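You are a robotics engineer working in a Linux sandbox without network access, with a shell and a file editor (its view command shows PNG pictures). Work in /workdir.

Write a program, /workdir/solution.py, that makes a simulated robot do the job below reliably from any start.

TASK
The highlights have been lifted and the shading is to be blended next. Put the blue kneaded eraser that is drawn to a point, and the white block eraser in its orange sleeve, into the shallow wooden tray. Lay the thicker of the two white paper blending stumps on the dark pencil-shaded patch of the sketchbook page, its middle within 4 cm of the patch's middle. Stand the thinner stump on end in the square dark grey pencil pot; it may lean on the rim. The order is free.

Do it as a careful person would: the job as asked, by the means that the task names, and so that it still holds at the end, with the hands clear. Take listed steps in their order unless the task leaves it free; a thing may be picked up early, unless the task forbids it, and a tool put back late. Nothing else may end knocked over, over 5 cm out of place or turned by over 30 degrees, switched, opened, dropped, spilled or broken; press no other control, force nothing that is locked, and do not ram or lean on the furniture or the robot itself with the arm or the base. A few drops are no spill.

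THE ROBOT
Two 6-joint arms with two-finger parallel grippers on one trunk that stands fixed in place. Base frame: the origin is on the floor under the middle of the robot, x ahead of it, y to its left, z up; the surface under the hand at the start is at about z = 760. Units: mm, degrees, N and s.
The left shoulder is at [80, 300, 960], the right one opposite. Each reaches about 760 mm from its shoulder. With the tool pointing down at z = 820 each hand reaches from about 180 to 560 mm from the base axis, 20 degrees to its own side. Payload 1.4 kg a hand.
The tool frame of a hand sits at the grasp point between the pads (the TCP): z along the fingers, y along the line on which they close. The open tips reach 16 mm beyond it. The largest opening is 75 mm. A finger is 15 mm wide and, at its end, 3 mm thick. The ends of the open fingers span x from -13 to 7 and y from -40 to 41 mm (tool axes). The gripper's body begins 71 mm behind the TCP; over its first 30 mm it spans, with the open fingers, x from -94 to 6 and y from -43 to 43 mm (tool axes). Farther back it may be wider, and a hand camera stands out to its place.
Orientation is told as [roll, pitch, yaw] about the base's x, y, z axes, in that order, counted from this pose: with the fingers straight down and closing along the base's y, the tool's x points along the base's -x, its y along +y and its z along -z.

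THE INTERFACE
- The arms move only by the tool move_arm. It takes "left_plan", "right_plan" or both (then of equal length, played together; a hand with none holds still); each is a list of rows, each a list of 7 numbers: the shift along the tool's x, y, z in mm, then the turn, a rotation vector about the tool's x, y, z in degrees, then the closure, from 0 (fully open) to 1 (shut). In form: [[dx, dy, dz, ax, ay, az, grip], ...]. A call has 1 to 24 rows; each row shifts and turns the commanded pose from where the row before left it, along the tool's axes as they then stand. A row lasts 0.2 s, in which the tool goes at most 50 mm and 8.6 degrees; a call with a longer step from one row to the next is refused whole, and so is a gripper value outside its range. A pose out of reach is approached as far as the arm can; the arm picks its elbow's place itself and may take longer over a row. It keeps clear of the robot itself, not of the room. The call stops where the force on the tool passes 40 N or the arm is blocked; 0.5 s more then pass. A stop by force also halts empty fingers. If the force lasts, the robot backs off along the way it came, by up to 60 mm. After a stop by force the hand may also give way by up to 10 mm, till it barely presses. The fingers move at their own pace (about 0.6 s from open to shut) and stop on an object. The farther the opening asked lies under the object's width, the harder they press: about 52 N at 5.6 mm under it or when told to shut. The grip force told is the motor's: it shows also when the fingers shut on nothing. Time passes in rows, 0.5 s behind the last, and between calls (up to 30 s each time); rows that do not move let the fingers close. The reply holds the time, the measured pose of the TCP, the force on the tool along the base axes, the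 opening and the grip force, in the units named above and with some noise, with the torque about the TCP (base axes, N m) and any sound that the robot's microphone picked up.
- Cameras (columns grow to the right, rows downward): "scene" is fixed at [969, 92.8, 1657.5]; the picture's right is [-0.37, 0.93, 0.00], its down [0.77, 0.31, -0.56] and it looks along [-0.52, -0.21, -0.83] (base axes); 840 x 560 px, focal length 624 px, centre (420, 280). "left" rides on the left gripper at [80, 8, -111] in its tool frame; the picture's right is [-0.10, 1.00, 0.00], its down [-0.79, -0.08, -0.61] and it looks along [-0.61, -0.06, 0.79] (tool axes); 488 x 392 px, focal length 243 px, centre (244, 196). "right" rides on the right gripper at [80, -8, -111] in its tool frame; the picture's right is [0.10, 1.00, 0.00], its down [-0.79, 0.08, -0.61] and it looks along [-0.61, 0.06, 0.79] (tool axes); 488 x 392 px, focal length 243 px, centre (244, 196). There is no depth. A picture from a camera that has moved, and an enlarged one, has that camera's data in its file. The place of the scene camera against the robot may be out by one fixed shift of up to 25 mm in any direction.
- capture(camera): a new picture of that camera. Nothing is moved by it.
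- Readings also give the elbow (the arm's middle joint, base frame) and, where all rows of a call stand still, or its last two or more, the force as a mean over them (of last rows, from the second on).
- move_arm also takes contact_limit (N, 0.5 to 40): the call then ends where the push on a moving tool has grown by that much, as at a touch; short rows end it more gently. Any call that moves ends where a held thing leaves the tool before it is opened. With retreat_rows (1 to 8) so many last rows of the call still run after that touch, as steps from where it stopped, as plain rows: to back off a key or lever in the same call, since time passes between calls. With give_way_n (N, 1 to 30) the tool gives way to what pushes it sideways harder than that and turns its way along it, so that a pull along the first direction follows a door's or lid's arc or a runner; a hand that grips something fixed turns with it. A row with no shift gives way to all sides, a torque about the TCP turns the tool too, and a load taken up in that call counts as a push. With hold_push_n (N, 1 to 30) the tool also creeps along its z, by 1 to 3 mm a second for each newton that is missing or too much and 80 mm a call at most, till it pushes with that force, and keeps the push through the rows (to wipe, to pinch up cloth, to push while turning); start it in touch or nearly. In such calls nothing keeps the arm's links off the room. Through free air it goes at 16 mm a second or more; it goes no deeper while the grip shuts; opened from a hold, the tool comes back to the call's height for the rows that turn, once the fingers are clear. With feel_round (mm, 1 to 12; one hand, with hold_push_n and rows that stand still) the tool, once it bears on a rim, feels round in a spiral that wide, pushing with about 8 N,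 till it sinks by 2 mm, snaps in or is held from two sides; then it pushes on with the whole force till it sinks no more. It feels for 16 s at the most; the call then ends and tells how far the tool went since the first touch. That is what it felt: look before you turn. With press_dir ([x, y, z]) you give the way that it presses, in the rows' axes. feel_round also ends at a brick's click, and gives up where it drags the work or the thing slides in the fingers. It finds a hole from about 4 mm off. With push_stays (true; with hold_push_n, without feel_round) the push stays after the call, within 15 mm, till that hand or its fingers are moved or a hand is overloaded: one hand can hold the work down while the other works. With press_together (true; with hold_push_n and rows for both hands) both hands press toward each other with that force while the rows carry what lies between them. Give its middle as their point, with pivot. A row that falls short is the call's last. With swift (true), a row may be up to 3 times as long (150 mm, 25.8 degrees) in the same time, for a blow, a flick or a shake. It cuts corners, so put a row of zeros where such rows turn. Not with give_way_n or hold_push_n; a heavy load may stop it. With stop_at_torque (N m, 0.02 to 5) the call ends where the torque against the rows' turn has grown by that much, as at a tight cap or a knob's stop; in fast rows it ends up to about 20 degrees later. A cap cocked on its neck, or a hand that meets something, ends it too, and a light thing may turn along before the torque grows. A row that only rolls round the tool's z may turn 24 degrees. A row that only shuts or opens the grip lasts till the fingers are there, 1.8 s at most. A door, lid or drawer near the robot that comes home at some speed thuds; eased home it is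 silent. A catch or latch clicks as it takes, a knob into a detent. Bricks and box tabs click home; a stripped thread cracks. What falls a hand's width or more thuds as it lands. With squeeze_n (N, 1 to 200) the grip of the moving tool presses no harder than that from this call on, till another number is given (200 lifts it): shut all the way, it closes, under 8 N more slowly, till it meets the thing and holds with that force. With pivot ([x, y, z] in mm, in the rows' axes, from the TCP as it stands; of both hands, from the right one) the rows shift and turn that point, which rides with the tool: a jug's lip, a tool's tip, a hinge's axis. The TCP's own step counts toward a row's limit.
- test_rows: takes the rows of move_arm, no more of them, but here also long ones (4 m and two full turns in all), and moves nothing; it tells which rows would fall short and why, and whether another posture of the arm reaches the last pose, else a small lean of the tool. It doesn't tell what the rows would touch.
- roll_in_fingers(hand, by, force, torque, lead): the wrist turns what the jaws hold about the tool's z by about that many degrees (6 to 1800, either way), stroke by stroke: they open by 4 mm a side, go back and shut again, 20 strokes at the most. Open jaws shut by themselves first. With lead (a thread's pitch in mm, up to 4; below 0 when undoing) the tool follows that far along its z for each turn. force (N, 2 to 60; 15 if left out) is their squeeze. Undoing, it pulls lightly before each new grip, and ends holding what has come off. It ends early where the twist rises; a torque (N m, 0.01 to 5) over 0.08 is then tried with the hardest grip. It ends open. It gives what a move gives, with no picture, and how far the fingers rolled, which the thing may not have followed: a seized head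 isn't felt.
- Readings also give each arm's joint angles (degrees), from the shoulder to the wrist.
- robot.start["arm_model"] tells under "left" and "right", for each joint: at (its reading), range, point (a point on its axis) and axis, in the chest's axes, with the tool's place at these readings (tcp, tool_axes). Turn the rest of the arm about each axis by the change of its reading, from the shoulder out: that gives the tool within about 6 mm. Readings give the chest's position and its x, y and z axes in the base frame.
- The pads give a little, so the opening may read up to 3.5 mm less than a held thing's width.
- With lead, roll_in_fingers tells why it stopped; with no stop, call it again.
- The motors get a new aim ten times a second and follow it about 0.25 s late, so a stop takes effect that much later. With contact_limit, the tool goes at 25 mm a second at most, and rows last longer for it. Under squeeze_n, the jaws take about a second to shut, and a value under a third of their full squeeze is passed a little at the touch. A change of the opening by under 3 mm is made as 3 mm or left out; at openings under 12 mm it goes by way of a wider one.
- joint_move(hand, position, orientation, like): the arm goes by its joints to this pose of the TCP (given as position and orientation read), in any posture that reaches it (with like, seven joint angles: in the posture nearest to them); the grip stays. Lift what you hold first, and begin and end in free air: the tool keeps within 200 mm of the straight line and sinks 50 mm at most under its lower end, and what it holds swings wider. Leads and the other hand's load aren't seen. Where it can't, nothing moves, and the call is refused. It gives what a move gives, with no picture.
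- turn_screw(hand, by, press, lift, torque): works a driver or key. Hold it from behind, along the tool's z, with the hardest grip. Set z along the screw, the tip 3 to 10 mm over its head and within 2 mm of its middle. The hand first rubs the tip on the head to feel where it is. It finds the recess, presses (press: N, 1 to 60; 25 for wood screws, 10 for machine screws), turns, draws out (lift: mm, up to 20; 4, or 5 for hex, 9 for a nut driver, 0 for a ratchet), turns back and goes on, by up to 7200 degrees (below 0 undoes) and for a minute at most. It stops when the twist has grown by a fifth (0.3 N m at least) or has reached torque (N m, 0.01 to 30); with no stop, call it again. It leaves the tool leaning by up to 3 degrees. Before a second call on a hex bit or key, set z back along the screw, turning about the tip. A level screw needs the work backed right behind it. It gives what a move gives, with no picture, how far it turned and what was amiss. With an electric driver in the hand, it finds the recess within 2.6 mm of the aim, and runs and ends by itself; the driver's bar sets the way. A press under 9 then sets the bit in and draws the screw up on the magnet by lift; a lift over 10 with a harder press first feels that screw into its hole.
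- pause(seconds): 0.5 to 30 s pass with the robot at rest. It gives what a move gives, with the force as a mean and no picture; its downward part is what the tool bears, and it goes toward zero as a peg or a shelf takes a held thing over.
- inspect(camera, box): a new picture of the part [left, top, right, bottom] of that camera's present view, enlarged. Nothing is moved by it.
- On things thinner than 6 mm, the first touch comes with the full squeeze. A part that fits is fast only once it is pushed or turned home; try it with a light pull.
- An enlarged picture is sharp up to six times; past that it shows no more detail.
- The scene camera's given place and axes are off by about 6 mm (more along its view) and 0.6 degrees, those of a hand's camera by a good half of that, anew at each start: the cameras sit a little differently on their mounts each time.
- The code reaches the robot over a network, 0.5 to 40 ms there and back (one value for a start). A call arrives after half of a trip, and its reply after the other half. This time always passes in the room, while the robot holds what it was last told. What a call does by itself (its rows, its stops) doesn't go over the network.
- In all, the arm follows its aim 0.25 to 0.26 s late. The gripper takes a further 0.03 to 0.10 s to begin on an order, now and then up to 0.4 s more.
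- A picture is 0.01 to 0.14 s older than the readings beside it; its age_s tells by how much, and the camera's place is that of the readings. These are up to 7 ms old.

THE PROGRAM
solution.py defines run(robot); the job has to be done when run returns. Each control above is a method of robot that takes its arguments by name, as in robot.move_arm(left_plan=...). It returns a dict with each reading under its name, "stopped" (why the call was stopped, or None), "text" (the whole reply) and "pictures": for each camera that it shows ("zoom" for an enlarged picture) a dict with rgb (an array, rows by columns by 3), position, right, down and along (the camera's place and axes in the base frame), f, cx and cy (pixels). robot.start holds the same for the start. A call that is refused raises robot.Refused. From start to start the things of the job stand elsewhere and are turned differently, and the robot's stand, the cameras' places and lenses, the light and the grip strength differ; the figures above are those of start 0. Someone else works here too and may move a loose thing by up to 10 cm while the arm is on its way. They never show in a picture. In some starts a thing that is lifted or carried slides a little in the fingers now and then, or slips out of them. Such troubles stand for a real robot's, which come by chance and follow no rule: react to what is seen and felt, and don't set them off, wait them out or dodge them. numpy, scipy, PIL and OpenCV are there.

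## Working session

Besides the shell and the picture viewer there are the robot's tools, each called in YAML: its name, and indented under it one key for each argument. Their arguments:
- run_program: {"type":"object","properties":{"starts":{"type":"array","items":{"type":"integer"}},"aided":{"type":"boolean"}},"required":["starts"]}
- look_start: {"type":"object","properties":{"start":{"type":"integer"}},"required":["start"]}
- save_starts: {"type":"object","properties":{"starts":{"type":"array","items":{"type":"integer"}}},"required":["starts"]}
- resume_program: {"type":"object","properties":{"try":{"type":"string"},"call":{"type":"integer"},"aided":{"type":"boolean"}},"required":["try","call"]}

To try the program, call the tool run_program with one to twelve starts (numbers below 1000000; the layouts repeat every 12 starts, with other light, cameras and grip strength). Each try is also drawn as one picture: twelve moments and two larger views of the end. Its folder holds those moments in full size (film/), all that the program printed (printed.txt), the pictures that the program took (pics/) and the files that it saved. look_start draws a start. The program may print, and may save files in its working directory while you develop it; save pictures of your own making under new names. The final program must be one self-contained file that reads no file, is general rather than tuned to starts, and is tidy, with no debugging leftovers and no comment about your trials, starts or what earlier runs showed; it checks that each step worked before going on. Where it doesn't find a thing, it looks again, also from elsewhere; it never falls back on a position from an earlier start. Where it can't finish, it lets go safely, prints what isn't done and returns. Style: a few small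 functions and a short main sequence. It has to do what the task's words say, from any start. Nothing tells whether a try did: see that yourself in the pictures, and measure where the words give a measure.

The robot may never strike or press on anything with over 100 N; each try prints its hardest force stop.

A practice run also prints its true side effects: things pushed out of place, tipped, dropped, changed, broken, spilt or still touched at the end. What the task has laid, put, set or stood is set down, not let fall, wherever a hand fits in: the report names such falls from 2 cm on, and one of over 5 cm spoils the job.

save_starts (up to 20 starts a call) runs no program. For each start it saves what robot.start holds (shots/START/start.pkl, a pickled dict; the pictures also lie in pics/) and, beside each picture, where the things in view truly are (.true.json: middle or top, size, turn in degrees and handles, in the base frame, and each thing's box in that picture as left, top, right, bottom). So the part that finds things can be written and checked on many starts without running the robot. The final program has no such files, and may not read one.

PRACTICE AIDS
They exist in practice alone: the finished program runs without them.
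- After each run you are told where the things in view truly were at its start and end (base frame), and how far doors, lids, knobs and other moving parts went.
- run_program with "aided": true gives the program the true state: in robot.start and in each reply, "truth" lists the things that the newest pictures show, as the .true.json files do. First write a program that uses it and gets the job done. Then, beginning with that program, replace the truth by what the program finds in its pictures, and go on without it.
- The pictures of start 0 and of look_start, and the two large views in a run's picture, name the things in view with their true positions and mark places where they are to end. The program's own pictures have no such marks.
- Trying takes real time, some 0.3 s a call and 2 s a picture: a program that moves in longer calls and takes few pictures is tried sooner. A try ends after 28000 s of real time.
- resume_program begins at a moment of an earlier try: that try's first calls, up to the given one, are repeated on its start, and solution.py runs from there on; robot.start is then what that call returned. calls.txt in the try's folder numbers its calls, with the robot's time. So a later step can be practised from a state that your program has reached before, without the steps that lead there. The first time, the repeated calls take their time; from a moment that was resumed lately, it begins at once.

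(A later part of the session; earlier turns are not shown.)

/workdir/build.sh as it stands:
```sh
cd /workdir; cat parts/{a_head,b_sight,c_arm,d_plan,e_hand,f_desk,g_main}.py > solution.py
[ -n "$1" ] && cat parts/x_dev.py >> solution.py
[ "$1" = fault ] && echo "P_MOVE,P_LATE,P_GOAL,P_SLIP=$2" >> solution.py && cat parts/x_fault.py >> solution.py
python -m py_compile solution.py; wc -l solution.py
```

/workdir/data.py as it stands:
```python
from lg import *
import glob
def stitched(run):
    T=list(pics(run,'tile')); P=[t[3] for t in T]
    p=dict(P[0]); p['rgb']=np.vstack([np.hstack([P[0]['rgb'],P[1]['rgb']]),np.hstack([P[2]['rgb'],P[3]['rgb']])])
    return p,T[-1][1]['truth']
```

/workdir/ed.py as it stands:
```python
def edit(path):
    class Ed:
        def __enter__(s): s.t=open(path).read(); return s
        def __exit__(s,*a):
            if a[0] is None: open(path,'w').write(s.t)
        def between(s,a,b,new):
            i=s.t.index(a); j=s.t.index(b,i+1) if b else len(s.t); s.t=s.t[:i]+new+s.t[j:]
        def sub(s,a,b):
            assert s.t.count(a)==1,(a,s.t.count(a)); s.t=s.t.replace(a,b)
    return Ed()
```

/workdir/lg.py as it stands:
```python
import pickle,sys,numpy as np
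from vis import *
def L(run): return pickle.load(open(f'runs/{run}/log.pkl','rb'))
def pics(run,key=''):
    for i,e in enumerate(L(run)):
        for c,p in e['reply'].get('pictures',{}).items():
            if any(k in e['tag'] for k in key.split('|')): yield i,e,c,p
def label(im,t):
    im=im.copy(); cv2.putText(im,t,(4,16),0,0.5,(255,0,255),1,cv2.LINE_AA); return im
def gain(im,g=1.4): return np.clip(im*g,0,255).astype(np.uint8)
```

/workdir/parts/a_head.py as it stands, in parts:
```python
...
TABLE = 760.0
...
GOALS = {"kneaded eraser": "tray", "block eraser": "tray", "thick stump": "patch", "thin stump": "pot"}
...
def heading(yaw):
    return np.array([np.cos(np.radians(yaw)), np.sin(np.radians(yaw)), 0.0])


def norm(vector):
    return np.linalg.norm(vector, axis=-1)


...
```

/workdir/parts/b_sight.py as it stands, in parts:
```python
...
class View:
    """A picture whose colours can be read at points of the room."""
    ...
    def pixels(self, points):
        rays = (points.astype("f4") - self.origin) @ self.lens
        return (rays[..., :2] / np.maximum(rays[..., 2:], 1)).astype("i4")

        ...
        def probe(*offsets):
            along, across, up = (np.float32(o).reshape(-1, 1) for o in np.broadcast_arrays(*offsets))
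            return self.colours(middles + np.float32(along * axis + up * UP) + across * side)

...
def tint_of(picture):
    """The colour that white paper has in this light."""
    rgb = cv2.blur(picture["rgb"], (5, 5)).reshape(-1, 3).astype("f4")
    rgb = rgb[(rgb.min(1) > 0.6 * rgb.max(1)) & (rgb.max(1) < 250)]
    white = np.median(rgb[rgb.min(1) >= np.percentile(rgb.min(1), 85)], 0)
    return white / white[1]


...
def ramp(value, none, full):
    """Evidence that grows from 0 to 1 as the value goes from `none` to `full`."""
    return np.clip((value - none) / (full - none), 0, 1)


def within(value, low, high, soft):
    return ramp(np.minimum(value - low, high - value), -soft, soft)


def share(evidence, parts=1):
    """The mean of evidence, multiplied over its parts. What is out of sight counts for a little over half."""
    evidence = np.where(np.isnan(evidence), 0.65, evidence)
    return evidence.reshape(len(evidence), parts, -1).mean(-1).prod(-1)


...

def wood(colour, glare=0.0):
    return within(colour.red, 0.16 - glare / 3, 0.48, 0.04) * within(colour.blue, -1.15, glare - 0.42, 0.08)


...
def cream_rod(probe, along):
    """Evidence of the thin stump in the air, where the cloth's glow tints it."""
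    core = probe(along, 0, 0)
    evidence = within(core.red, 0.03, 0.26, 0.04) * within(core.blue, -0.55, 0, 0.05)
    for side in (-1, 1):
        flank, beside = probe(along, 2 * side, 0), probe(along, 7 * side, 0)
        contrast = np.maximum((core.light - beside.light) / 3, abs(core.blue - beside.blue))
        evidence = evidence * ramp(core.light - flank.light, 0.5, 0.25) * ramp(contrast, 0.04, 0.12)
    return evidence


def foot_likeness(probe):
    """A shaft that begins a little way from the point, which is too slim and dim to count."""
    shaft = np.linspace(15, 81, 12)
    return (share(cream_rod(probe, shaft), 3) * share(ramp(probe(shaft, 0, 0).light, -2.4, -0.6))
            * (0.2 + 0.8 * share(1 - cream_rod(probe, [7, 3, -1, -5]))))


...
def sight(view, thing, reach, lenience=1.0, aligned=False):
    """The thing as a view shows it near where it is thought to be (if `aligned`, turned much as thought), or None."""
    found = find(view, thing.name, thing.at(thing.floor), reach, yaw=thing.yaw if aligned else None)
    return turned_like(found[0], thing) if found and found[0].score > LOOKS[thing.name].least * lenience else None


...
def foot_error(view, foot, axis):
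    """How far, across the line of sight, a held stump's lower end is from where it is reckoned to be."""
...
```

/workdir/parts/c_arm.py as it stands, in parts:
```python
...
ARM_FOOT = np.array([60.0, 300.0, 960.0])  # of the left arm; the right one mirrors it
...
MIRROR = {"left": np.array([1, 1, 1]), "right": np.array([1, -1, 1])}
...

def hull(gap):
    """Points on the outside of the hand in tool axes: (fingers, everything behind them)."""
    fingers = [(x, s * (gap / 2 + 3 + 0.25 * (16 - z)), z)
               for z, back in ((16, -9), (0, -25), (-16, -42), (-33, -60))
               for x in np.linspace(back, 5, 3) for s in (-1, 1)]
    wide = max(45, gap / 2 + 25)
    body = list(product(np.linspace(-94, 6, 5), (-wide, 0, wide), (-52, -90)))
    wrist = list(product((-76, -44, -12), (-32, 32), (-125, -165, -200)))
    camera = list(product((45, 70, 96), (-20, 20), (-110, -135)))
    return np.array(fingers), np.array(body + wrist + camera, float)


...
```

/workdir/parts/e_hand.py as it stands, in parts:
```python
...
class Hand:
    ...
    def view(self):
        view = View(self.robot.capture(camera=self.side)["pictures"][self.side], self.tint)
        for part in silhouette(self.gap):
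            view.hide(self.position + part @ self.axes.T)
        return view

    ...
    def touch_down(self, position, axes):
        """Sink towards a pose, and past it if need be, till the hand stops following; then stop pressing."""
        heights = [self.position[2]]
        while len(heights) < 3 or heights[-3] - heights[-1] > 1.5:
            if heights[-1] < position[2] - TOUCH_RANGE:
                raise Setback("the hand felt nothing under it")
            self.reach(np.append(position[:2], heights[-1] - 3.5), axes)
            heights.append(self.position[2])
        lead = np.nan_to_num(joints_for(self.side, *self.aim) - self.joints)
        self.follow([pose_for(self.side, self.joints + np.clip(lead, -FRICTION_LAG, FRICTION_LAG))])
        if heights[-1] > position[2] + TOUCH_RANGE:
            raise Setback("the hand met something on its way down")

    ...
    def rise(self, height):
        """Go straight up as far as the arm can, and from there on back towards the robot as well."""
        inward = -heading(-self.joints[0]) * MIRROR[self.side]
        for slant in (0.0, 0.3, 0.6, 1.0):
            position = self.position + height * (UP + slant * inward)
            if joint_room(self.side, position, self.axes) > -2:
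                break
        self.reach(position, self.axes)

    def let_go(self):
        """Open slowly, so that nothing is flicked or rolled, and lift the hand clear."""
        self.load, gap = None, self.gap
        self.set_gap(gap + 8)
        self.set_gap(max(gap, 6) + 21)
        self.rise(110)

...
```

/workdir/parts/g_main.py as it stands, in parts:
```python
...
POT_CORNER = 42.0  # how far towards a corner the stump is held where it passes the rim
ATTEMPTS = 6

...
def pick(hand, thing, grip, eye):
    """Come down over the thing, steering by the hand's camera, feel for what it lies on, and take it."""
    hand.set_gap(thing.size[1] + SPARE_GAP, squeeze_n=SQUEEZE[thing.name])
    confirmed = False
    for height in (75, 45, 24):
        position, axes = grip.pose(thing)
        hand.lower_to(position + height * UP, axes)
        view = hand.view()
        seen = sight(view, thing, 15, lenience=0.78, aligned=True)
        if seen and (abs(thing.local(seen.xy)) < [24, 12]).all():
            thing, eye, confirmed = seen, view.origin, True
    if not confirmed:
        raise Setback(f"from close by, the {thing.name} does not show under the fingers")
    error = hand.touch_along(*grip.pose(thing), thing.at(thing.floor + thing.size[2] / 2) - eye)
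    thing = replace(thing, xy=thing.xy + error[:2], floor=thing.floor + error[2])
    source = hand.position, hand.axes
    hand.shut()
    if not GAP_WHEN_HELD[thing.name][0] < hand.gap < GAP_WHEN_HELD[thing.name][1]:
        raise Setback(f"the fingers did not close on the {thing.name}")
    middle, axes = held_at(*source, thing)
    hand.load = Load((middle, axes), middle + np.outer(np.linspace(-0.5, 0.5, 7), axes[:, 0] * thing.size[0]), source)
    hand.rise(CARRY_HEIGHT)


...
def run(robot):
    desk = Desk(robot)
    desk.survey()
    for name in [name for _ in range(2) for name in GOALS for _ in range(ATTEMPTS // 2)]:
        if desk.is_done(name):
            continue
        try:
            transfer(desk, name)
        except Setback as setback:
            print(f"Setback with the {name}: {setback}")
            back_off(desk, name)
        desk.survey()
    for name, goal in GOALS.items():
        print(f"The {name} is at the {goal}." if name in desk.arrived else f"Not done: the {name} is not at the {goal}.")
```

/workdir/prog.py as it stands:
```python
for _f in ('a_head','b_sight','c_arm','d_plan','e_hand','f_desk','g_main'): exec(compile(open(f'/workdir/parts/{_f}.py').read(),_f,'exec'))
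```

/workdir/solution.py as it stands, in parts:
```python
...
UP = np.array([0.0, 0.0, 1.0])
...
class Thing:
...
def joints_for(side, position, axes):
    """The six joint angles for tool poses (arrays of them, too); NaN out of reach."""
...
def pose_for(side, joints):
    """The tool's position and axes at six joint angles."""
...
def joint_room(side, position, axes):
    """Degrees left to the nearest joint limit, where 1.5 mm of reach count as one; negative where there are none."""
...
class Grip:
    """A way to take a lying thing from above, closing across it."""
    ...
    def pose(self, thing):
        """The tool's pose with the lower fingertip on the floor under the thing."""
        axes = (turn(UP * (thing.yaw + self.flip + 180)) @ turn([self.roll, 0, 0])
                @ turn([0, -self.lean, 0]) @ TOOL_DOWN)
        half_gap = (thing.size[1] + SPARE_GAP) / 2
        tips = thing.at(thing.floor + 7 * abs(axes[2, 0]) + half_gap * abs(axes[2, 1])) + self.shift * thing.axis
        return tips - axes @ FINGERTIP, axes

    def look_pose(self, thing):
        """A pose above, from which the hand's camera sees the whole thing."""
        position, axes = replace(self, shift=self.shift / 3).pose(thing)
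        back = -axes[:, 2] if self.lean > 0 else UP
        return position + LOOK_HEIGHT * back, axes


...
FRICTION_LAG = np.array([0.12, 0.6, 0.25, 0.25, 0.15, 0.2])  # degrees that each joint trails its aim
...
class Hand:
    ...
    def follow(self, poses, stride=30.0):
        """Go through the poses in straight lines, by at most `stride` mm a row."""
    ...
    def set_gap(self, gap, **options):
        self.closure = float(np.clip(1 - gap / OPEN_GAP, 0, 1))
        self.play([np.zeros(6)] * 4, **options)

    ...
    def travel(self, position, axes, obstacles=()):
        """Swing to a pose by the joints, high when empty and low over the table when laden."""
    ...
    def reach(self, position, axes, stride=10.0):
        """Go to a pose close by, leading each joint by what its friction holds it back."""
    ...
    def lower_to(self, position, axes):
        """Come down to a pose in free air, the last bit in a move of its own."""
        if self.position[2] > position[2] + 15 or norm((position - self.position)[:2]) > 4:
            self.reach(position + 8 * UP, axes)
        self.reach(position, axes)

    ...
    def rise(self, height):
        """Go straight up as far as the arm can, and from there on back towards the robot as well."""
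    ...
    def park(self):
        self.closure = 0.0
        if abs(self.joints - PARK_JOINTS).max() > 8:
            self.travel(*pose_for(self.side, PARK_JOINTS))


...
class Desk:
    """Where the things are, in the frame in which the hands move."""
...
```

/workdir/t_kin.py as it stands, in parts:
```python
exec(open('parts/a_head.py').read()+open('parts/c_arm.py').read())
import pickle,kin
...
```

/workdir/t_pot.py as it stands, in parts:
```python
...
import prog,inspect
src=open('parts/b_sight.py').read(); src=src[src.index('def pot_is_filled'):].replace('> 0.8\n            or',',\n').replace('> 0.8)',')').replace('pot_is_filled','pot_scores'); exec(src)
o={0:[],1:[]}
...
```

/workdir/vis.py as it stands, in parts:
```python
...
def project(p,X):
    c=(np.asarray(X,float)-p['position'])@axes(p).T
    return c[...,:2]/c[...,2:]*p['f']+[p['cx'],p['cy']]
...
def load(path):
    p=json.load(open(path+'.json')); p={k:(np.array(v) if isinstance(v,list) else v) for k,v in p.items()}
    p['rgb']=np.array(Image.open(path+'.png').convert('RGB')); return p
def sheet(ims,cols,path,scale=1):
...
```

run_program:
  starts: [64]
  aided: true

```text
start 64: the program ran to its end; ended at 344 s after 315 calls; force stops 0; side effects: none; picture: runs/022_start64/film.png
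truly, at the start (base frame, mm): pointed kneaded eraser middle [613.0, 102.0, 773.0]; wooden tool tray middle [462.0, -117.0, 769.0], turned 82.0 degrees; white block eraser middle [330.0, -84.0, 766.0], turned -16.0 degrees; thick blending stump middle [685.0, -25.0, 771.0], turned 178.0 degrees; sketchbook middle [724.0, -20.0, 763.0], turned 177.0 degrees; thin blending stump middle [223.0, -17.0, 764.0], turned 106.0 degrees; pencil pot middle [439.0, 175.0, 809.0], turned -91.0 degrees; plain ear cup middle [580.0, 299.0, 801.0], turned to 0.0 degrees (shut 0.0, open 95.0); folding headphones middle [618.0, 312.0, 784.0], turned -90.0 degrees; keyed ear cup middle [672.0, 321.0, 800.0], turned to 0.0 degrees (shut 0.0, open 95.0); sketchbook cover middle [693.0, -450.0, 755.0], turned to -2.0 degrees (shut 180.0, open 0.0); mobile phone middle [745.0, 94.0, 771.0], turned 177.0 degrees; eraser case lid middle [697.0, 580.0, 787.0], turned to -0.0 degrees (shut 0.0, open 120.0); eraser case middle [700.0, 580.0, 773.0], turned -90.0 degrees
truly, at the end (base frame, mm): pointed kneaded eraser middle [619.0, 104.0, 772.0]; wooden tool tray middle [462.0, -117.0, 769.0], turned 82.0 degrees; white block eraser middle [330.0, -84.0, 766.0], turned -16.0 degrees; thick blending stump middle [694.0, -29.0, 771.0], turned -177.0 degrees; sketchbook middle [724.0, -20.0, 763.0], turned 177.0 degrees; thin blending stump middle [223.0, -17.0, 764.0], turned 106.0 degrees; pencil pot middle [439.0, 175.0, 809.0], turned -91.0 degrees; orange pencil middle [400.0, 900.0, 764.0], turned -90.0 degrees
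truly, parts that move: plain ear cup turns from 0 (shut) to 95 (open) degrees: 0 at the start, 0 to 0 on the way, 0 at the end; keyed ear cup turns from 0 (shut) to 95 (open) degrees: 0 at the start, 0 to 0 on the way, 0 at the end; sketchbook cover turns from 180 (shut) to 0 (open) degrees: -2 at the start, -2 to -2 on the way, -2 at the end; eraser case lid turns from 0 (shut) to 120 (open) degrees: -0 at the start, -0 to -0 on the way, -0 at the end
left old [ 1.4 -0.6  8.5] [27.7 21.9 17.8 13.6  8.4  8.5  8.5] [-3.3, 1.1, 3.2]
left new [ 4.7 -1.4  8.4] [20.3 19.7 12.2  8.8  8.2  8.4] [-2.2, 0.7, 3.9]
left old [ 2.2 -1.8 17.6] [19.  18.2 17.6] [-5.7, 2.1, 2.4]
left new [ 6.1 -4.6  7.2] [14.2 12.2  8.1  7.7  7.2] [-5.6, 2.1, 8.0]
left old [ 1.7 -1.5  8.9] [30.5 21.2 19.  14.4 14.1 12.  11.4 10.2  9.7  8.9] [-3.7, 1.7, 3.6]
left new [ 1.5 -1.7  7.8] [19.5 17.1 10.1  9.2  8.2  7.8] [-3.4, 2.2, 4.2]
left old [ 0.9 -0.4  8.2] [14.6  9.3  8.3  8.2] [-1.7, 0.3, 3.7]
left new [ 3.8 -0.7  7.9] [8.2 8.  7.9] [-2.2, 1.2, 5.3]
left old [ 2.1 -0.5  8.1] [29.8 27.1 22.8 13.5 10.2  8.8  8.2  8.1] [0.7, -2.3, 3.4]
left new [ 5.1 -2.9  7.8] [20.2 16.5 13.5  8.7  8.4  7.8] [-5.1, 1.7, 5.2]
right old [ 3.   1.1 14.8] [28.9 24.8 20.7 17.4 15.8 14.8 14.8] [-2.6, 0.2, 2.8]
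right new [ 5.3  1.  14.8] [24.  19.2 15.3 15.  14.8] [-2.7, -1.1, 4.5]
right old [ 1.9  0.7 14.5] [15.2 15.  14.5] [-5.7, -2.6, 2.6]
right new [ 6.4  2.1 14.8] [15.4 15.  14.8] [-1.1, -0.7, 5.0]
right old [ 0.3  0.6 15. ] [29.  24.3 18.6 15.5 15.1 15. ] [-6.3, -1.9, 2.5]
right new [10.   3.7 15.1] [17.8 15.6 15.1 15.1] [-3.5, -0.9, 4.1]
right old [ 1.7  1.  13.6] [17.  14.3 14.1 13.6] [-6.5, -3.0, 2.4]
right new [ 5.2  1.1 14.4] [15.1 14.5 14.4] [-3.7, -2.3, 5.2]
right old [ 1.7  0.1 14.6] [28.4 21.1 17.6 15.2 14.7 14.6] [-1.1, -0.3, 2.9]
right new [ 3.9  0.8 15.4] [15.3 15.5 15.4] [-4.3, -2.2, 3.5]
left old [-0.3 -0.2 -3.4] [26.4 19.9 15.4 12.3  7.6  3.9  0.1 -3.  -3.1 -3.4] [0.9, -0.4, 6.5]
left new [ 0.1 -0.8 -3.6] [24.7 21.7 18.6 14.8 10.8  6.4  2.7 -1.1 -3.2 -3.3 -3.6] [-1.8, 1.6, 6.0]
left old [-0.4 -0.  -3.5] [14.8  9.4  5.7  2.5  0.2 -3.1 -3.3 -3.5] [-1.5, 1.9, 5.6]
left new [-1.2  0.6 -3.5] [ 8.9  4.8  2.6 -1.3 -3.1 -3.3 -3.5] [-0.7, 1.3, 6.3]
left old [-0.1  0.3 -3.8] [28.6 25.1 20.8 15.2 14.4 11.4  4.2  1.2 -1.5 -3.2 -3.4 -3.8] [0.1, 0.2, 7.2]
left new [-2.1  1.8 -3.3] [21.8 16.9 14.8 11.5  7.2  3.3 -2.  -3.1 -3.3] [-0.2, 0.5, 5.0]
left old [-0.9  1.9 -3.5] [12.9  6.1  3.  -2.7 -3.  -3.5] [2.0, -1.1, 6.9]
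left new [ 3.7 -3.2 -3.2] [13.   9.4  4.1  1.2 -1.7 -3.  -3.2] [-3.5, 2.1, 5.3]
left old [-2.1  1.  -3.4] [29.8 25.7 21.8 17.  11.8  9.5  5.  -0.2 -3.  -3.4 -3.4] [-1.6, 1.6, 6.1]
left new [-1.6  1.3 -3.4] [22.4 19.6 15.8 12.2  7.6  3.8  0.4 -2.9 -3.1 -3.4] [-0.9, 0.5, 5.7]
```

```bash
cd /workdir && cat > parts/x_touch.py <<'E'
def touch(self, position, axes, step):
    heights = [self.position[2]]; xy=[]
    while len(heights) < 4 or heights[-4] - heights[-1] > 2:
        self.reach(np.append(position[:2], heights[-1] - step), axes)
        heights.append(self.position[2]); xy.append((self.position-position)[0])
    lead = np.nan_to_num(joints_for(self.side, *self.aim) - self.joints)
    f=self.robot.pause(seconds=0.5)[self.side+'_force'][2]
    self.follow([pose_for(self.side, self.joints + np.clip(lead, -FRICTION_LAG, FRICTION_LAG))])
    return heights,np.round(xy[-4:]),f
def run(robot):
    desk=Desk(robot); rng=np.random.default_rng(0)
    for h in desk.hands.values(): h.park()
    for side,th,g in (('left',Thing('kneaded eraser',np.array([612.,45]),-15),Grip('left',-4,180,40,0)),
                      ('left',Thing('kneaded eraser',np.array([600.,45]),-15),Grip('left',-4,180,30,0))):
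        h=desk.hands[side]
        try:
            h.travel(*g.look_pose(th)); h.set_gap(45)
            for k in range(15):
                p,a=g.pose(replace(th,xy=th.xy+rng.uniform(-8,8,2)))
                h.lower_to(p+(45 if k%2 else 24)*UP,a)
                step=(3.5,6,8)[k%3]
                H,xy,f=touch(h,p,a,step)
                print(step,joint_room(side,p,a).round(),(h.position-p).round(),np.round(np.array(H)-p[2],1),xy,f)
                h.rise(40)
            h.rise(60)
        except Setback as e: print(e)
    h.park()
E
cat parts/{a_head,b_sight,c_arm,d_plan,e_hand,f_desk,g_main,x_touch}.py > solution.py
```

```text
(no output)
```

run_program:
  starts: [64]
  aided: true

```text
start 64: the program ran to its end; ended at 371 s after 378 calls; force stops 0; side effects: none; picture: runs/023_start64/film.png
truly, at the start (base frame, mm): pointed kneaded eraser middle [613.0, 102.0, 773.0]; wooden tool tray middle [462.0, -117.0, 769.0], turned 82.0 degrees; white block eraser middle [330.0, -84.0, 766.0], turned -16.0 degrees; thick blending stump middle [685.0, -25.0, 771.0], turned 178.0 degrees; sketchbook middle [724.0, -20.0, 763.0], turned 177.0 degrees; thin blending stump middle [223.0, -17.0, 764.0], turned 106.0 degrees; pencil pot middle [439.0, 175.0, 809.0], turned -91.0 degrees; plain ear cup middle [580.0, 299.0, 801.0], turned to 0.0 degrees (shut 0.0, open 95.0); folding headphones middle [618.0, 312.0, 784.0], turned -90.0 degrees; keyed ear cup middle [672.0, 321.0, 800.0], turned to 0.0 degrees (shut 0.0, open 95.0); sketchbook cover middle [693.0, -450.0, 755.0], turned to -2.0 degrees (shut 180.0, open 0.0); mobile phone middle [745.0, 94.0, 771.0], turned 177.0 degrees; eraser case lid middle [697.0, 580.0, 787.0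], turned to -0.0 degrees (shut 0.0, open 120.0); eraser case middle [700.0, 580.0, 773.0], turned -90.0 degrees
truly, at the end (base frame, mm): pointed kneaded eraser middle [615.0, 103.0, 772.0]; wooden tool tray middle [462.0, -117.0, 769.0], turned 82.0 degrees; white block eraser middle [330.0, -84.0, 766.0], turned -16.0 degrees; thick blending stump middle [685.0, -25.0, 771.0], turned 178.0 degrees; sketchbook middle [725.0, -21.0, 763.0], turned 177.0 degrees; thin blending stump middle [223.0, -17.0, 764.0], turned 106.0 degrees; pencil pot middle [439.0, 175.0, 809.0], turned -91.0 degrees; orange pencil middle [400.0, 900.0, 764.0], turned -90.0 degrees
truly, parts that move: plain ear cup turns from 0 (shut) to 95 (open) degrees: 0 at the start, 0 to 0 on the way, 0 at the end; keyed ear cup turns from 0 (shut) to 95 (open) degrees: 0 at the start, 0 to 0 on the way, 0 at the end; sketchbook cover turns from 180 (shut) to 0 (open) degrees: -2 at the start, -2 to -2 on the way, -2 at the end; eraser case lid turns from 0 (shut) to 120 (open) degrees: -0 at the start, -0 to -0 on the way, -0 at the end
1.  9.] [22.8 16.8 11.5  8.5  8.   7.8  7.6] [1. 1. 1. 1.] 5.0
6 40.0 [ 3. -1.  8.] [50.  42.4 34.5 25.7 18.7 11.   8.   7.7  7.5  6.7] [0. 1. 2. 3.] 7.3
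8 37.0 [ 6. -1.  8.] [23.2 16.6  9.   7.8  7.6  6.6  6.6] [3. 4. 4. 4.] 6.6
3.5 39.0 [ 2. -0.  9.] [48.2 43.  38.  34.6 30.4 27.7 23.6 20.6 19.  13.7  9.3  8.2  8.3  7.9] [-1. -0.  1.  2.] 4.3
6 40.0 [ 5. -1.  9.] [22.1 16.6  9.8  7.8  7.5  7.2  6.8] [0. 2. 4. 3.] 6.2
8 33.0 [ 4. -1.  9.] [39.  26.3 15.4  8.6  8.1  7.7  6.7] [-0.  3.  4.  3.] 6.5
3.5 33.0 [ 2. -1.  9.] [16.5 14.8 10.4  8.5  7.7  7.8  7.3] [1. 2. 2. 2.] 5.8
6 35.0 [ 5. -2.  9.] [44.2 35.5 31.1 25.5 21.  10.6  8.5  8.1  7.6  7.3] [1. 1. 2. 4.] 5.8
8 35.0 [ 4. -2.  8.] [22.  14.2  9.2  7.6  7.3  6.8  6.3] [3. 4. 4. 4.] 8.2
3.5 40.0 [2. 0. 9.] [47.1 39.7 37.1 30.9 28.  21.9 20.3 16.4  8.7  8.1  7.7  7.8] [-0.  2.  2.  2.] 2.7
6 41.0 [ 4. -0.  9.] [21.1 10.7  8.4  7.7  7.7  7.2] [1. 2. 2. 2.] 5.7
8 38.0 [ 6. -2.  8.] [45.5 33.7 26.  18.7  9.9  7.8  7.1  6.3  6. ] [1. 1. 3. 5.] 10.3
3.5 37.0 [ 2. -1.  9.] [20.1 22.3 20.5 16.   8.3  7.9  7.9  7.7] [-2.  2.  2.  2.] 4.1
6 36.0 [ 4. -1.  9.] [47.4 37.2 33.7 26.  19.5 13.   9.2  7.9  7.2  7.2] [0. 1. 2. 3.] 5.6
8 37.0 [ 6. -2.  8.] [28.  16.1  8.2  7.9  7.3  7. ] [0. 1. 4. 5.] 7.2
3.5 16.0 [ 1. -0.  7.] [23.7 12.3  7.   6.6  6.6  6.7] [-1. -2.  1.  2.] 4.2
6 22.0 [ 5. -1.  7.] [46.  37.  30.8 24.2 18.1  8.8  6.6  6.3  5.7  5.7] [0. 1. 1. 3.] 6.5
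8 17.0 [ 3. -0.  8.] [24.6 10.1  7.2  6.   5.5  5.8] [2. 2. 3. 2.] 8.6
3.5 20.0 [ 2. -0.  8.] [47.  43.3 39.1 32.6 27.  18.8 18.8 14.   7.3  6.7  6.6  6.2] [-1. -1. -0.  1.] 3.8
6 13.0 [ 3. -1.  7.] [21.9 16.9  6.9  6.6  6.7  6.3] [1. 1. 3. 3.] 6.6
8 16.0 [ 5. -2.  7.] [42.7 34.4 24.8  8.9  7.4  6.8  6.4  5.7] [5. 4. 4. 4.] 6.1
3.5 16.0 [ 3. -1.  8.] [29.9 24.  22.   7.2  6.2  6.4  6.2] [-5. -4. -0.  1.] 4.3
6 21.0 [2. 0. 7.] [48.6 37.9 34.7 25.4 21.  11.8  8.   6.1  6.   5.   4.6] [1. 1. 1. 1.] 9.7
8 21.0 [ 3. -0.  7.] [23.4 12.4  6.7  6.1  5.6  5.4] [-0.  0.  0.  2.] 8.1
3.5 23.0 [ 1. -0.  7.] [44.7 45.  37.9 30.3 25.9 17.  15.2 13.9  7.5  7.3  7.1  6.5] [-1.  2.  1.  1.] 1.9
6 14.0 [ 1. -0.  7.] [21.4 11.8  6.8  6.6  6.2  5.8] [0. 1. 1. 1.] 7.1
8 12.0 [1. 0. 7.] [33.3 22.8 19.   7.2  6.7  5.9  5.2] [-1.  0.  1.  1.] 7.2
3.5 18.0 [1. 1. 8.] [28.6 24.  17.1 10.6  7.1  7.1  6.9  6. ] [0. 1. 0. 1.] 5.1
6 20.0 [ 4. -1.  7.] [41.  40.7 36.1 24.9 16.2  7.   8.   6.7  6.2] [-1.  3.  3.  3.] 4.3
8 18.0 [2. 1. 7.] [23.2 13.2  6.7  6.3  5.9  5.5] [0. 1. 2. 2.] 9.3
```

```bash
cd /workdir && cat > /tmp/e.py <<'E'
from ed import edit
with edit('parts/c_arm.py') as e:
    e.sub('''def hull(gap):''','''def above(side, position, axes, height):
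    """Straight above a pose where the arm reaches that, else back towards its shoulder as well."""
    inward = (ARM_FOOT * MIRROR[side] - position) * [1, 1, 0]
    options = [position + height * (UP + slant * inward / norm(inward)) for slant in (0.0, 0.3, 0.6, 1.0)]
    return next((option for option in options if joint_room(side, option, axes) > -2), options[-1])


def hull(gap):''')
with edit('parts/e_hand.py') as e:
    e.between('''        """Go straight up as far''','''    def let_go''','''        self.reach(above(self.side, self.position, self.axes, height), self.axes)

''')
    e.sub('''        heights = [self.position[2]]
        while len(heights) < 3 or heights[-3] - heights[-1] > 1.5:''','''        step = max(3.5, norm((position - ARM_FOOT * MIRROR[self.side])[:2]) / 100)  # stretched out, the arm has more play
        heights = [self.position[2]]
        while len(heights) < 3 or heights[-3] - heights[-1] > 0.4 * step:''')
    e.sub('heights[-1] - 3.5), axes)','heights[-1] - step), axes)')
with edit('parts/g_main.py') as e:
    e.sub('hand.lower_to(position + height * UP, axes)\n        view = hand.view()','hand.lower_to(above(hand.side, position, axes, height), axes)\n        view = hand.view()')
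    e.sub('ATTEMPTS = 6','ROUNDS, ATTEMPTS = 2, 5')
    e.sub('''    for name in [name for _ in range(2) for name in GOALS for _ in range(ATTEMPTS // 2)]:''','''    for _, name, _ in product(range(ROUNDS), GOALS, range(ATTEMPTS)):''')
with edit('parts/f_desk.py') as e:
    e.sub('0.85 **','0.9 **')
E
python -c "import sys; sys.path.insert(0,'.'); exec(open('/tmp/e.py').read())"; sed -n '/def rise/,/def let_go/p' parts/e_hand.py
cat > t_f2.py <<'E'
from data import *
from prog import *
import re,ast
def scene(LL,i):
    R=[LL[j]['reply']['pictures']['zoom'] for j in range(i-3,i+1)]
    return dict(R[0],rgb=np.vstack([np.hstack([R[0]['rgb'],R[1]['rgb']]),np.hstack([R[2]['rgb'],R[3]['rgb']])]))
if __name__=='__main__':
    LL=L('020_start64'); tint=tint_of(LL[0]['reply']['pictures']['scene']); print(tint)
    ims=[]
    for i,foot in ((236,[452,186,917.]),(242,[448,188,879.])):
        p=scene(LL,i); u=project(p,np.array(foot)-[7,31,0]).astype(int); v=View(p,tint)
        im=p['rgb'][u[1]-110:u[1]+50,u[0]-80:u[0]+80]; ims.append(cv2.resize(gain(im,2),None,fx=3,fy=3,interpolation=cv2.INTER_NEAREST))
        for r in range(u[1]-70,u[1]+20,10):
            c=u[0]-30+v.layers[0,r,u[0]-30:u[0]+30].argmax(); print(r-u[1],c-u[0],v.layers[:,r,c].round(2),v.layers[:,r,c-9].round(2),v.layers[:,r,c+9].round(2))
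    sheet(ims,2,'v/a.png')
E
python t_f2.py
```

```text
    def rise(self, height):
        self.reach(above(self.side, self.position, self.axes, height), self.axes)

    def let_go(self):
[0.8165138 1.        0.9082569]
-70 12 [-0.52  0.06 -0.18] [-2.56  0.14 -0.43] [-1.84  0.04 -0.29]
-60 12 [-0.54  0.06 -0.18] [-2.61  0.15 -0.47] [-2.1   0.03 -0.35]
-50 29 [-0.41  0.11 -0.17] [-0.6   0.1  -0.19] [-0.39  0.11 -0.18]
-40 23 [-0.36  0.1  -0.17] [-0.61  0.05 -0.21] [-0.43  0.1  -0.18]
-30 -11 [-0.33  0.1  -0.17] [-0.5   0.11 -0.2 ] [-0.39  0.1  -0.18]
-20 8 [-0.47  0.09 -0.21] [-0.51  0.12 -0.23] [-0.66  0.11 -0.26]
-10 11 [-0.58  0.06 -0.19] [-0.68  0.14 -0.3 ] [-0.66  0.16 -0.3 ]
0 12 [-0.97  0.12 -0.24] [-2.26  0.39 -1.61] [-2.26  0.4  -1.62]
10 25 [-2.21  0.38 -1.61] [-3.36  0.94 -2.36] [-2.67  0.64 -1.93]
-70 4 [-0.4   0.1  -0.17] [-0.42  0.1  -0.17] [-0.6   0.07 -0.21]
-60 27 [-0.38  0.1  -0.17] [-0.66  0.08 -0.23] [-0.4   0.1  -0.18]
-50 7 [-0.54  0.12 -0.23] [-0.59  0.13 -0.24] [-0.79  0.09 -0.27]
-40 22 [-0.69  0.15 -0.3 ] [-0.81  0.1  -0.26] [-0.73  0.17 -0.34]
-30 13 [-0.79  0.09 -0.25] [-2.3   0.38 -1.64] [-2.44  0.44 -1.68]
-20 12 [-0.76  0.07 -0.22] [-3.05  0.8  -2.08] [-2.84  0.65 -1.86]
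-10 11 [-0.79  0.08 -0.21] [-2.45  0.59 -1.36] [-1.81  0.33 -0.67]
0 13 [-1.24  0.06 -0.18] [-1.99 -0.07 -0.05] [-2.47 -0.18  0.01]
10 29 [-1.88 -0.1  -0.01] [-2.66 -0.18  0.03] [-1.98  0.35 -1.28]
```

View /workdir/v/a.png

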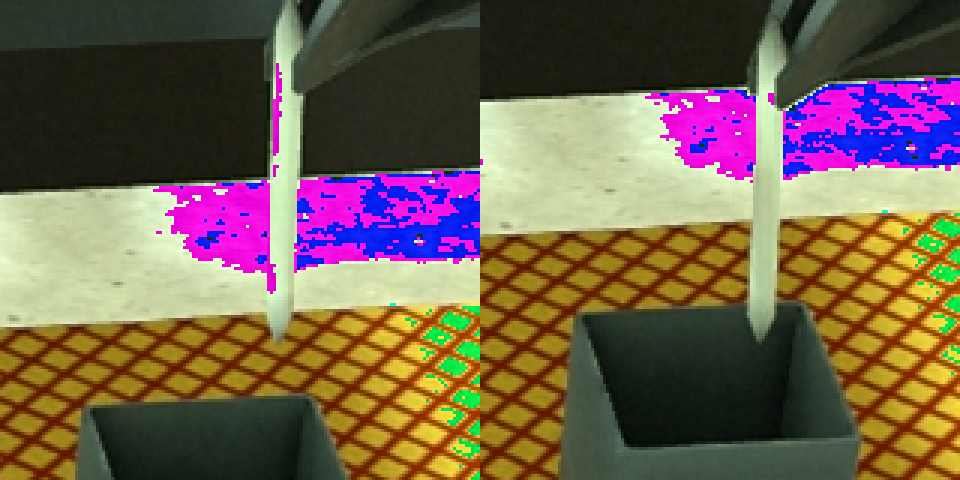

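```bash
cd /workdir && cat > mk_foot.py <<'E'
from t_f2 import *
S=[]
for f in sorted(glob.glob('runs/01[0-9]*/dbg.txt')+glob.glob('runs/0[2-9]*/dbg.txt')):
    r=f.split('/')[1]
    lines=open(f).read().split('\n')
    if not any(' foot ' in l and 'centre' in l for l in lines): continue
    LL=L(r)
    if 'scene' not in LL[0]['reply'].get('pictures',{}): continue
    tint=tint_of(LL[0]['reply']['pictures']['scene'])
    for l in lines:
        m=re.match(r'(\d+)  foot (None|\[.*?\]) \[(.*?)\] (\{.*\})',l)
        if m and 'zoom' in LL[int(m[1])]['reply'].get('pictures',{}):
            i=int(m[1]); p=scene(LL,i); T=ast.literal_eval(m[4]); P=LL[i]['truth']['pot']; foot=np.array(m[3].split(),float)
            v=View(p,tint); pot=sight(v,Thing('pot',np.array(P['centre'][:2]),P['yaw'],floor=TABLE),60,0.6)
            if pot is None: print(r,i,'no pot'); continue
            p['position']=np.array(p['position'])+np.append(P['centre'][:2]-pot.xy,0)
            A=[s*heading(T['yaw'])*np.cos(np.radians(T['tilt']))+UP*np.sin(np.radians(T['tilt'])) for s in (1,-1)]
            v=View(p,tint); u=v.pixels(foot[None])[0]; x0,y0=max(0,u[0]-200),max(0,u[1]-200)
            p=dict(p,rgb=p['rgb'][y0:y0+400,x0:x0+400].copy(),cx=p['cx']-x0,cy=p['cy']-y0,lay=v.layers[:,y0:y0+400,x0:x0+400].astype('f2'))
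            S.append((r,i,p,tint,foot,np.array(T['centre']),A))
pickle.dump(S,open('sets/foot.pkl','wb')); print(len(S))
E
python mk_foot.py
cat > t_f3.py <<'E'
from data import *
import prog; from prog import *
S=pickle.load(open('sets/foot.pkl','rb'))
def ev(show=False):
    R=[]
    for r,i,p,tint,foot,c,A in S:
        v=View(p,tint); v.layers=p['lay'].astype('f4'); v.layers[:,[0,-1],:]=v.layers[:,:,[0,-1]]=np.nan
        a=min(A,key=lambda a:norm((c-65*a-foot)[:2])); e=prog.foot_error(v,foot,a)
        if e is None: R.append((np.nan,np.nan)); print(' none',r,i); continue
        line=(foot-v.origin)/norm(foot-v.origin); side=np.cross(line,UP); side/=norm(side); up=np.cross(side,line)
        d=min((np.array([(foot+e-(c-65*a))@up,(foot+e-(c-65*a))@side]) for a in A),key=norm); R.append(d)
        if norm(d)>8: print(' far',r,i,d.round())
    R=np.array(R); print(len(R),'median',np.nanmedian(R,0).round(1),'std',np.nanstd(R,0).round(1))
if __name__=='__main__': ev()
E
time python t_f3.py
```

```text
60
 far 011_start24 205 [8. 3.]
 far 011_start25 173 [-9. -4.]
 far 011_start26 225 [16. -3.]
 far 011_start26 232 [ 8. -2.]
 far 011_start27 187 [ 8. -2.]
 far 015_start35 173 [15.  4.]
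 far 015_start35 233 [10.  0.]
 far 015_start35 240 [21. -1.]
 far 017_start48 215 [ -3. -12.]
 far 019_start4 252 [10. -1.]
 none 020_start64 236
 none 020_start64 242
60 median [1.3 0.4] std [5.  2.6]
real	0m22.786s
user	0m21.032s
sys	0m1.589s
```

```bash
cd /workdir && cat > t_f4.py <<'E'
from t_f3 import *
def cream(c): return within(c.red, 0.03, 0.26, 0.04) * within(c.blue, -0.55, 0, 0.05)
def mk(b,end):
    def rod(probe,along,b):
        lost=np.min([cream(probe(along,x,0)) for x in (-7,0,7)],0)
        return np.maximum(cream_rod(probe,along),b*lost)
    def foot_likeness(probe):
        shaft = np.linspace(15, 81, 12)
        return (share(rod(probe, shaft,b), 3) * share(ramp(probe(shaft, 0, 0).light, -2.4, -0.6))
            * (0.2 + 0.8 * share(1 - rod(probe, [7, 3, -1, -5],end))))
    return foot_likeness
for b,end in ((0.5,0),(0.5,0.5),(0.6,0.6)):
    prog.foot_likeness=mk(b,end); print(b,end); ev()
E
python t_f4.py
```

```text
0.5 0
 far 011_start24 205 [8. 3.]
 far 011_start26 225 [16. -3.]
 far 011_start26 232 [ 8. -2.]
 far 011_start27 187 [ 8. -2.]
 far 015_start35 173 [15.  4.]
 far 015_start35 233 [10.  0.]
 far 015_start35 240 [21. -1.]
 far 017_start48 215 [ -3. -12.]
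 far 019_start4 252 [10. -1.]
 none 020_start64 236
60 median [1.1 0.5] std [4.9 2.6]
0.5 0.5
 far 011_start24 205 [8. 3.]
 far 011_start26 225 [16. -3.]
 far 011_start26 232 [10. -2.]
 far 011_start27 187 [ 8. -2.]
 far 015_start35 173 [15.  4.]
 far 015_start35 233 [10.  0.]
 far 015_start35 240 [21. -1.]
 far 017_start48 215 [ -3. -12.]
 far 019_start4 252 [10. -1.]
 none 020_start64 236
60 median [1.  0.5] std [5.  2.6]
0.6 0.6
 far 011_start24 205 [8. 3.]
 far 011_start26 225 [16. -3.]
 far 011_start26 232 [10. -2.]
 far 011_start27 187 [ 8. -2.]
 far 015_start35 173 [35.  5.]
 far 015_start35 233 [10.  0.]
 far 015_start35 240 [21. -1.]
 far 017_start48 215 [ -3. -12.]
 far 019_start4 252 [10. -1.]
 none 020_start64 236
60 median [1.1 0.5] std [6.3 2.6]
```

```bash
cd /workdir && cat > /tmp/e.py <<'E'
from ed import edit
with edit('parts/b_sight.py') as e:
    e.sub('''def wood(colour''','''def cream(colour):
    return within(colour.red, 0.03, 0.26, 0.04) * within(colour.blue, -0.55, 0, 0.05)


def wood(colour''')
    e.sub('''    evidence = within(core.red, 0.03, 0.26, 0.04) * within(core.blue, -0.55, 0, 0.05)
''','''    evidence = cream(core)
''')
    e.sub('''    return (share(cream_rod(probe, shaft), 3) * share(ramp(probe(shaft, 0, 0).light, -2.4, -0.6))
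''','''    blends_in = 0.5 * np.min([cream(probe(shaft, across, 0)) for across in (-7, 0, 7)], 0)
    return (share(np.maximum(cream_rod(probe, shaft), blends_in), 3) * share(ramp(probe(shaft, 0, 0).light, -2.4, -0.6))
''')
E
python -c "import sys; sys.path.insert(0,'.'); exec(open('/tmp/e.py').read())"; python t_f3.py | tail -2; bash build.sh dev
```

```text
 none 020_start64 236
60 median [1.1 0.5] std [4.9 2.6]
1193 solution.py
```

run_program:
  starts: [64,76,88]
  aided: true

```text
start 64: the program ran to its end; ended at 379 s after 258 calls; force stops 0; side effects: none; picture: runs/024_start64/film.png
truly, at the start (base frame, mm): pointed kneaded eraser middle [613.0, 102.0, 773.0]; wooden tool tray middle [462.0, -117.0, 769.0], turned 82.0 degrees; white block eraser middle [330.0, -84.0, 766.0], turned -16.0 degrees; thick blending stump middle [685.0, -25.0, 771.0], turned 178.0 degrees; sketchbook middle [724.0, -20.0, 763.0], turned 177.0 degrees; thin blending stump middle [223.0, -17.0, 764.0], turned 106.0 degrees; pencil pot middle [439.0, 175.0, 809.0], turned -91.0 degrees; plain ear cup middle [580.0, 299.0, 801.0], turned to 0.0 degrees (shut 0.0, open 95.0); folding headphones middle [618.0, 312.0, 784.0], turned -90.0 degrees; keyed ear cup middle [672.0, 321.0, 800.0], turned to 0.0 degrees (shut 0.0, open 95.0); sketchbook cover middle [693.0, -450.0, 755.0], turned to -2.0 degrees (shut 180.0, open 0.0); mobile phone middle [745.0, 94.0, 771.0], turned 177.0 degrees; eraser case lid middle [697.0, 580.0, 787.0], turned to -0.0 degrees (shut 0.0, open 120.0); eraser case middle [700.0, 580.0, 773.0], turned -90.0 degrees
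truly, at the end (base frame, mm): pointed kneaded eraser middle [465.0, -69.0, 771.0]; wooden tool tray middle [467.0, -118.0, 769.0], turned 81.0 degrees; white block eraser middle [466.0, -154.0, 770.0], turned 64.0 degrees; thick blending stump middle [595.0, 86.0, 771.0], turned -128.0 degrees; sketchbook middle [724.0, -20.0, 763.0], turned 177.0 degrees; thin blending stump middle [464.0, 149.0, 827.0], turned 135.0 degrees; pencil pot middle [439.0, 175.0, 809.0], turned -90.0 degrees; orange pencil middle [400.0, 900.0, 764.0], turned -90.0 degrees
truly, parts that move: plain ear cup turns from 0 (shut) to 95 (open) degrees: 0 at the start, 0 to 0 on the way, 0 at the end; keyed ear cup turns from 0 (shut) to 95 (open) degrees: 0 at the start, 0 to 0 on the way, 0 at the end; sketchbook cover turns from 180 (shut) to 0 (open) degrees: -2 at the start, -2 to -2 on the way, -2 at the end; eraser case lid turns from 0 (shut) to 120 (open) degrees: -0 at the start, -0 to -0 on the way, -0 at the end; headphones power key slides from 0 (shut) to 1 (open) mm: -0 at the start, -0 to -0 on the way, -0 at the end; phone volume key slides from 0 (shut) to 1 (open) mm: -0 at the start, -0 to -0 on the way, -0 at the end; phone power key slides from 0 (shut) to 1 (open) mm: -0 at the start, -0 to -0 on the way, -0 at the end
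Setback with the kneaded eraser: stopped in row 5 (left hand): the held thing left the tool; the commanded pose is now the measured one
The kneaded eraser is at the tray.
The block eraser is at the tray.
The thick stump is at the patch.
The thin stump is at the pot.

start 76: the program ran to its end; ended at 295 s after 207 calls; force stops 0; side effects: none; picture: runs/024_start76/film.png
truly, at the start (base frame, mm): pointed kneaded eraser middle [613.0, 102.0, 773.0]; wooden tool tray middle [462.0, -117.0, 769.0], turned 82.0 degrees; white block eraser middle [330.0, -84.0, 766.0], turned -16.0 degrees; thick blending stump middle [685.0, -25.0, 771.0], turned 178.0 degrees; sketchbook middle [724.0, -20.0, 763.0], turned 177.0 degrees; thin blending stump middle [223.0, -17.0, 764.0], turned 106.0 degrees; pencil pot middle [439.0, 175.0, 809.0], turned -91.0 degrees; plain ear cup middle [580.0, 299.0, 801.0], turned to 0.0 degrees (shut 0.0, open 95.0); folding headphones middle [618.0, 312.0, 784.0], turned -90.0 degrees; white eraser chip middle [616.0, 252.0, 762.0], turned -90.0 degrees; keyed ear cup middle [672.0, 321.0, 800.0], turned to 0.0 degrees (shut 0.0, open 95.0); sketchbook cover middle [693.0, -450.0, 755.0], turned to -2.0 degrees (shut 180.0, open 0.0); mobile phone middle [745.0, 94.0, 771.0], turned 177.0 degrees; eraser case lid middle [697.0, 580.0, 787.0], turned to -0.0 degrees (shut 0.0, open 120.0); eraser case middle [700.0, 580.0, 773.0], turned -90.0 degrees
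truly, at the end (base frame, mm): pointed kneaded eraser middle [492.0, -68.0, 772.0]; wooden tool tray middle [462.0, -117.0, 769.0], turned 82.0 degrees; white block eraser middle [460.0, -146.0, 770.0], turned -85.0 degrees; thick blending stump middle [603.0, 84.0, 771.0], turned -139.0 degrees; sketchbook middle [724.0, -20.0, 763.0], turned 177.0 degrees; thin blending stump middle [503.0, 75.0, 827.0], turned 128.0 degrees; pencil pot middle [477.0, 101.0, 809.0], turned -92.0 degrees
truly, parts that move: plain ear cup turns from 0 (shut) to 95 (open) degrees: 0 at the start, 0 to 0 on the way, 0 at the end; keyed ear cup turns from 0 (shut) to 95 (open) degrees: 0 at the start, 0 to 0 on the way, 0 at the end; sketchbook cover turns from 180 (shut) to 0 (open) degrees: -2 at the start, -2 to -2 on the way, -2 at the end; eraser case lid turns from 0 (shut) to 120 (open) degrees: -0 at the start, -0 to -0 on the way, -0 at the end; phone power key slides from 0 (shut) to 1 (open) mm: -0 at the start, -0 to -0 on the way, -0 at the end; headphones power key slides from 0 (shut) to 1 (open) mm: -0 at the start, -0 to -0 on the way, -0 at the end; phone volume key slides from 0 (shut) to 1 (open) mm: -0 at the start, -0 to -0 on the way, -0 at the end
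The kneaded eraser is at the tray.
The block eraser is at the tray.
The thick stump is at the patch.
The thin stump is at the pot.

start 88: the program ran to its end; ended at 305 s after 203 calls; force stops 0; side effects: none; picture: runs/024_start88/film.png
truly, at the start (base frame, mm): pointed kneaded eraser middle [613.0, 102.0, 773.0]; wooden tool tray middle [462.0, -117.0, 769.0], turned 82.0 degrees; white block eraser middle [330.0, -84.0, 766.0], turned -16.0 degrees; thick blending stump middle [685.0, -25.0, 771.0], turned 178.0 degrees; sketchbook middle [724.0, -20.0, 763.0], turned 177.0 degrees; thin blending stump middle [223.0, -17.0, 764.0], turned 106.0 degrees; pencil pot middle [439.0, 175.0, 809.0], turned -91.0 degrees; plain ear cup middle [580.0, 299.0, 801.0], turned to 0.0 degrees (shut 0.0, open 95.0); folding headphones middle [618.0, 312.0, 784.0], turned -90.0 degrees; keyed ear cup middle [672.0, 321.0, 800.0], turned to 0.0 degrees (shut 0.0, open 95.0); sketchbook cover middle [693.0, -450.0, 755.0], turned to -2.0 degrees (shut 180.0, open 0.0); mobile phone middle [745.0, 94.0, 771.0], turned 177.0 degrees; eraser case lid middle [697.0, 580.0, 787.0], turned to -0.0 degrees (shut 0.0, open 120.0); eraser case middle [700.0, 580.0, 773.0], turned -90.0 degrees
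truly, at the end (base frame, mm): pointed kneaded eraser middle [463.0, -66.0, 772.0]; wooden tool tray middle [465.0, -116.0, 769.0], turned 82.0 degrees; white block eraser middle [462.0, -142.0, 770.0], turned -83.0 degrees; thick blending stump middle [605.0, 76.0, 771.0], turned -114.0 degrees; sketchbook middle [724.0, -20.0, 763.0], turned 177.0 degrees; thin blending stump middle [462.0, 150.0, 826.0], turned 137.0 degrees; pencil pot middle [439.0, 175.0, 809.0], turned -91.0 degrees; orange pencil middle [400.0, 900.0, 764.0], turned -90.0 degrees
truly, parts that move: plain ear cup turns from 0 (shut) to 95 (open) degrees: 0 at the start, 0 to 0 on the way, 0 at the end; keyed ear cup turns from 0 (shut) to 95 (open) degrees: 0 at the start, 0 to 0 on the way, 0 at the end; sketchbook cover turns from 180 (shut) to 0 (open) degrees: -2 at the start, -2 to -2 on the way, -2 at the end; eraser case lid turns from 0 (shut) to 120 (open) degrees: -0 at the start, -0 to -0 on the way, -0 at the end; phone volume key slides from 0 (shut) to 1 (open) mm: -0 at the start, -0 to -0 on the way, -0 at the end; phone power key slides from 0 (shut) to 1 (open) mm: -0 at the start, -0 to -0 on the way, -0 at the end; headphones power key slides from 0 (shut) to 1 (open) mm: -0 at the start, -0 to -0 on the way, -0 at the end
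The kneaded eraser is at the tray.
The block eraser is at the tray.
The thick stump is at the patch.
The thin stump is at the pot.
```

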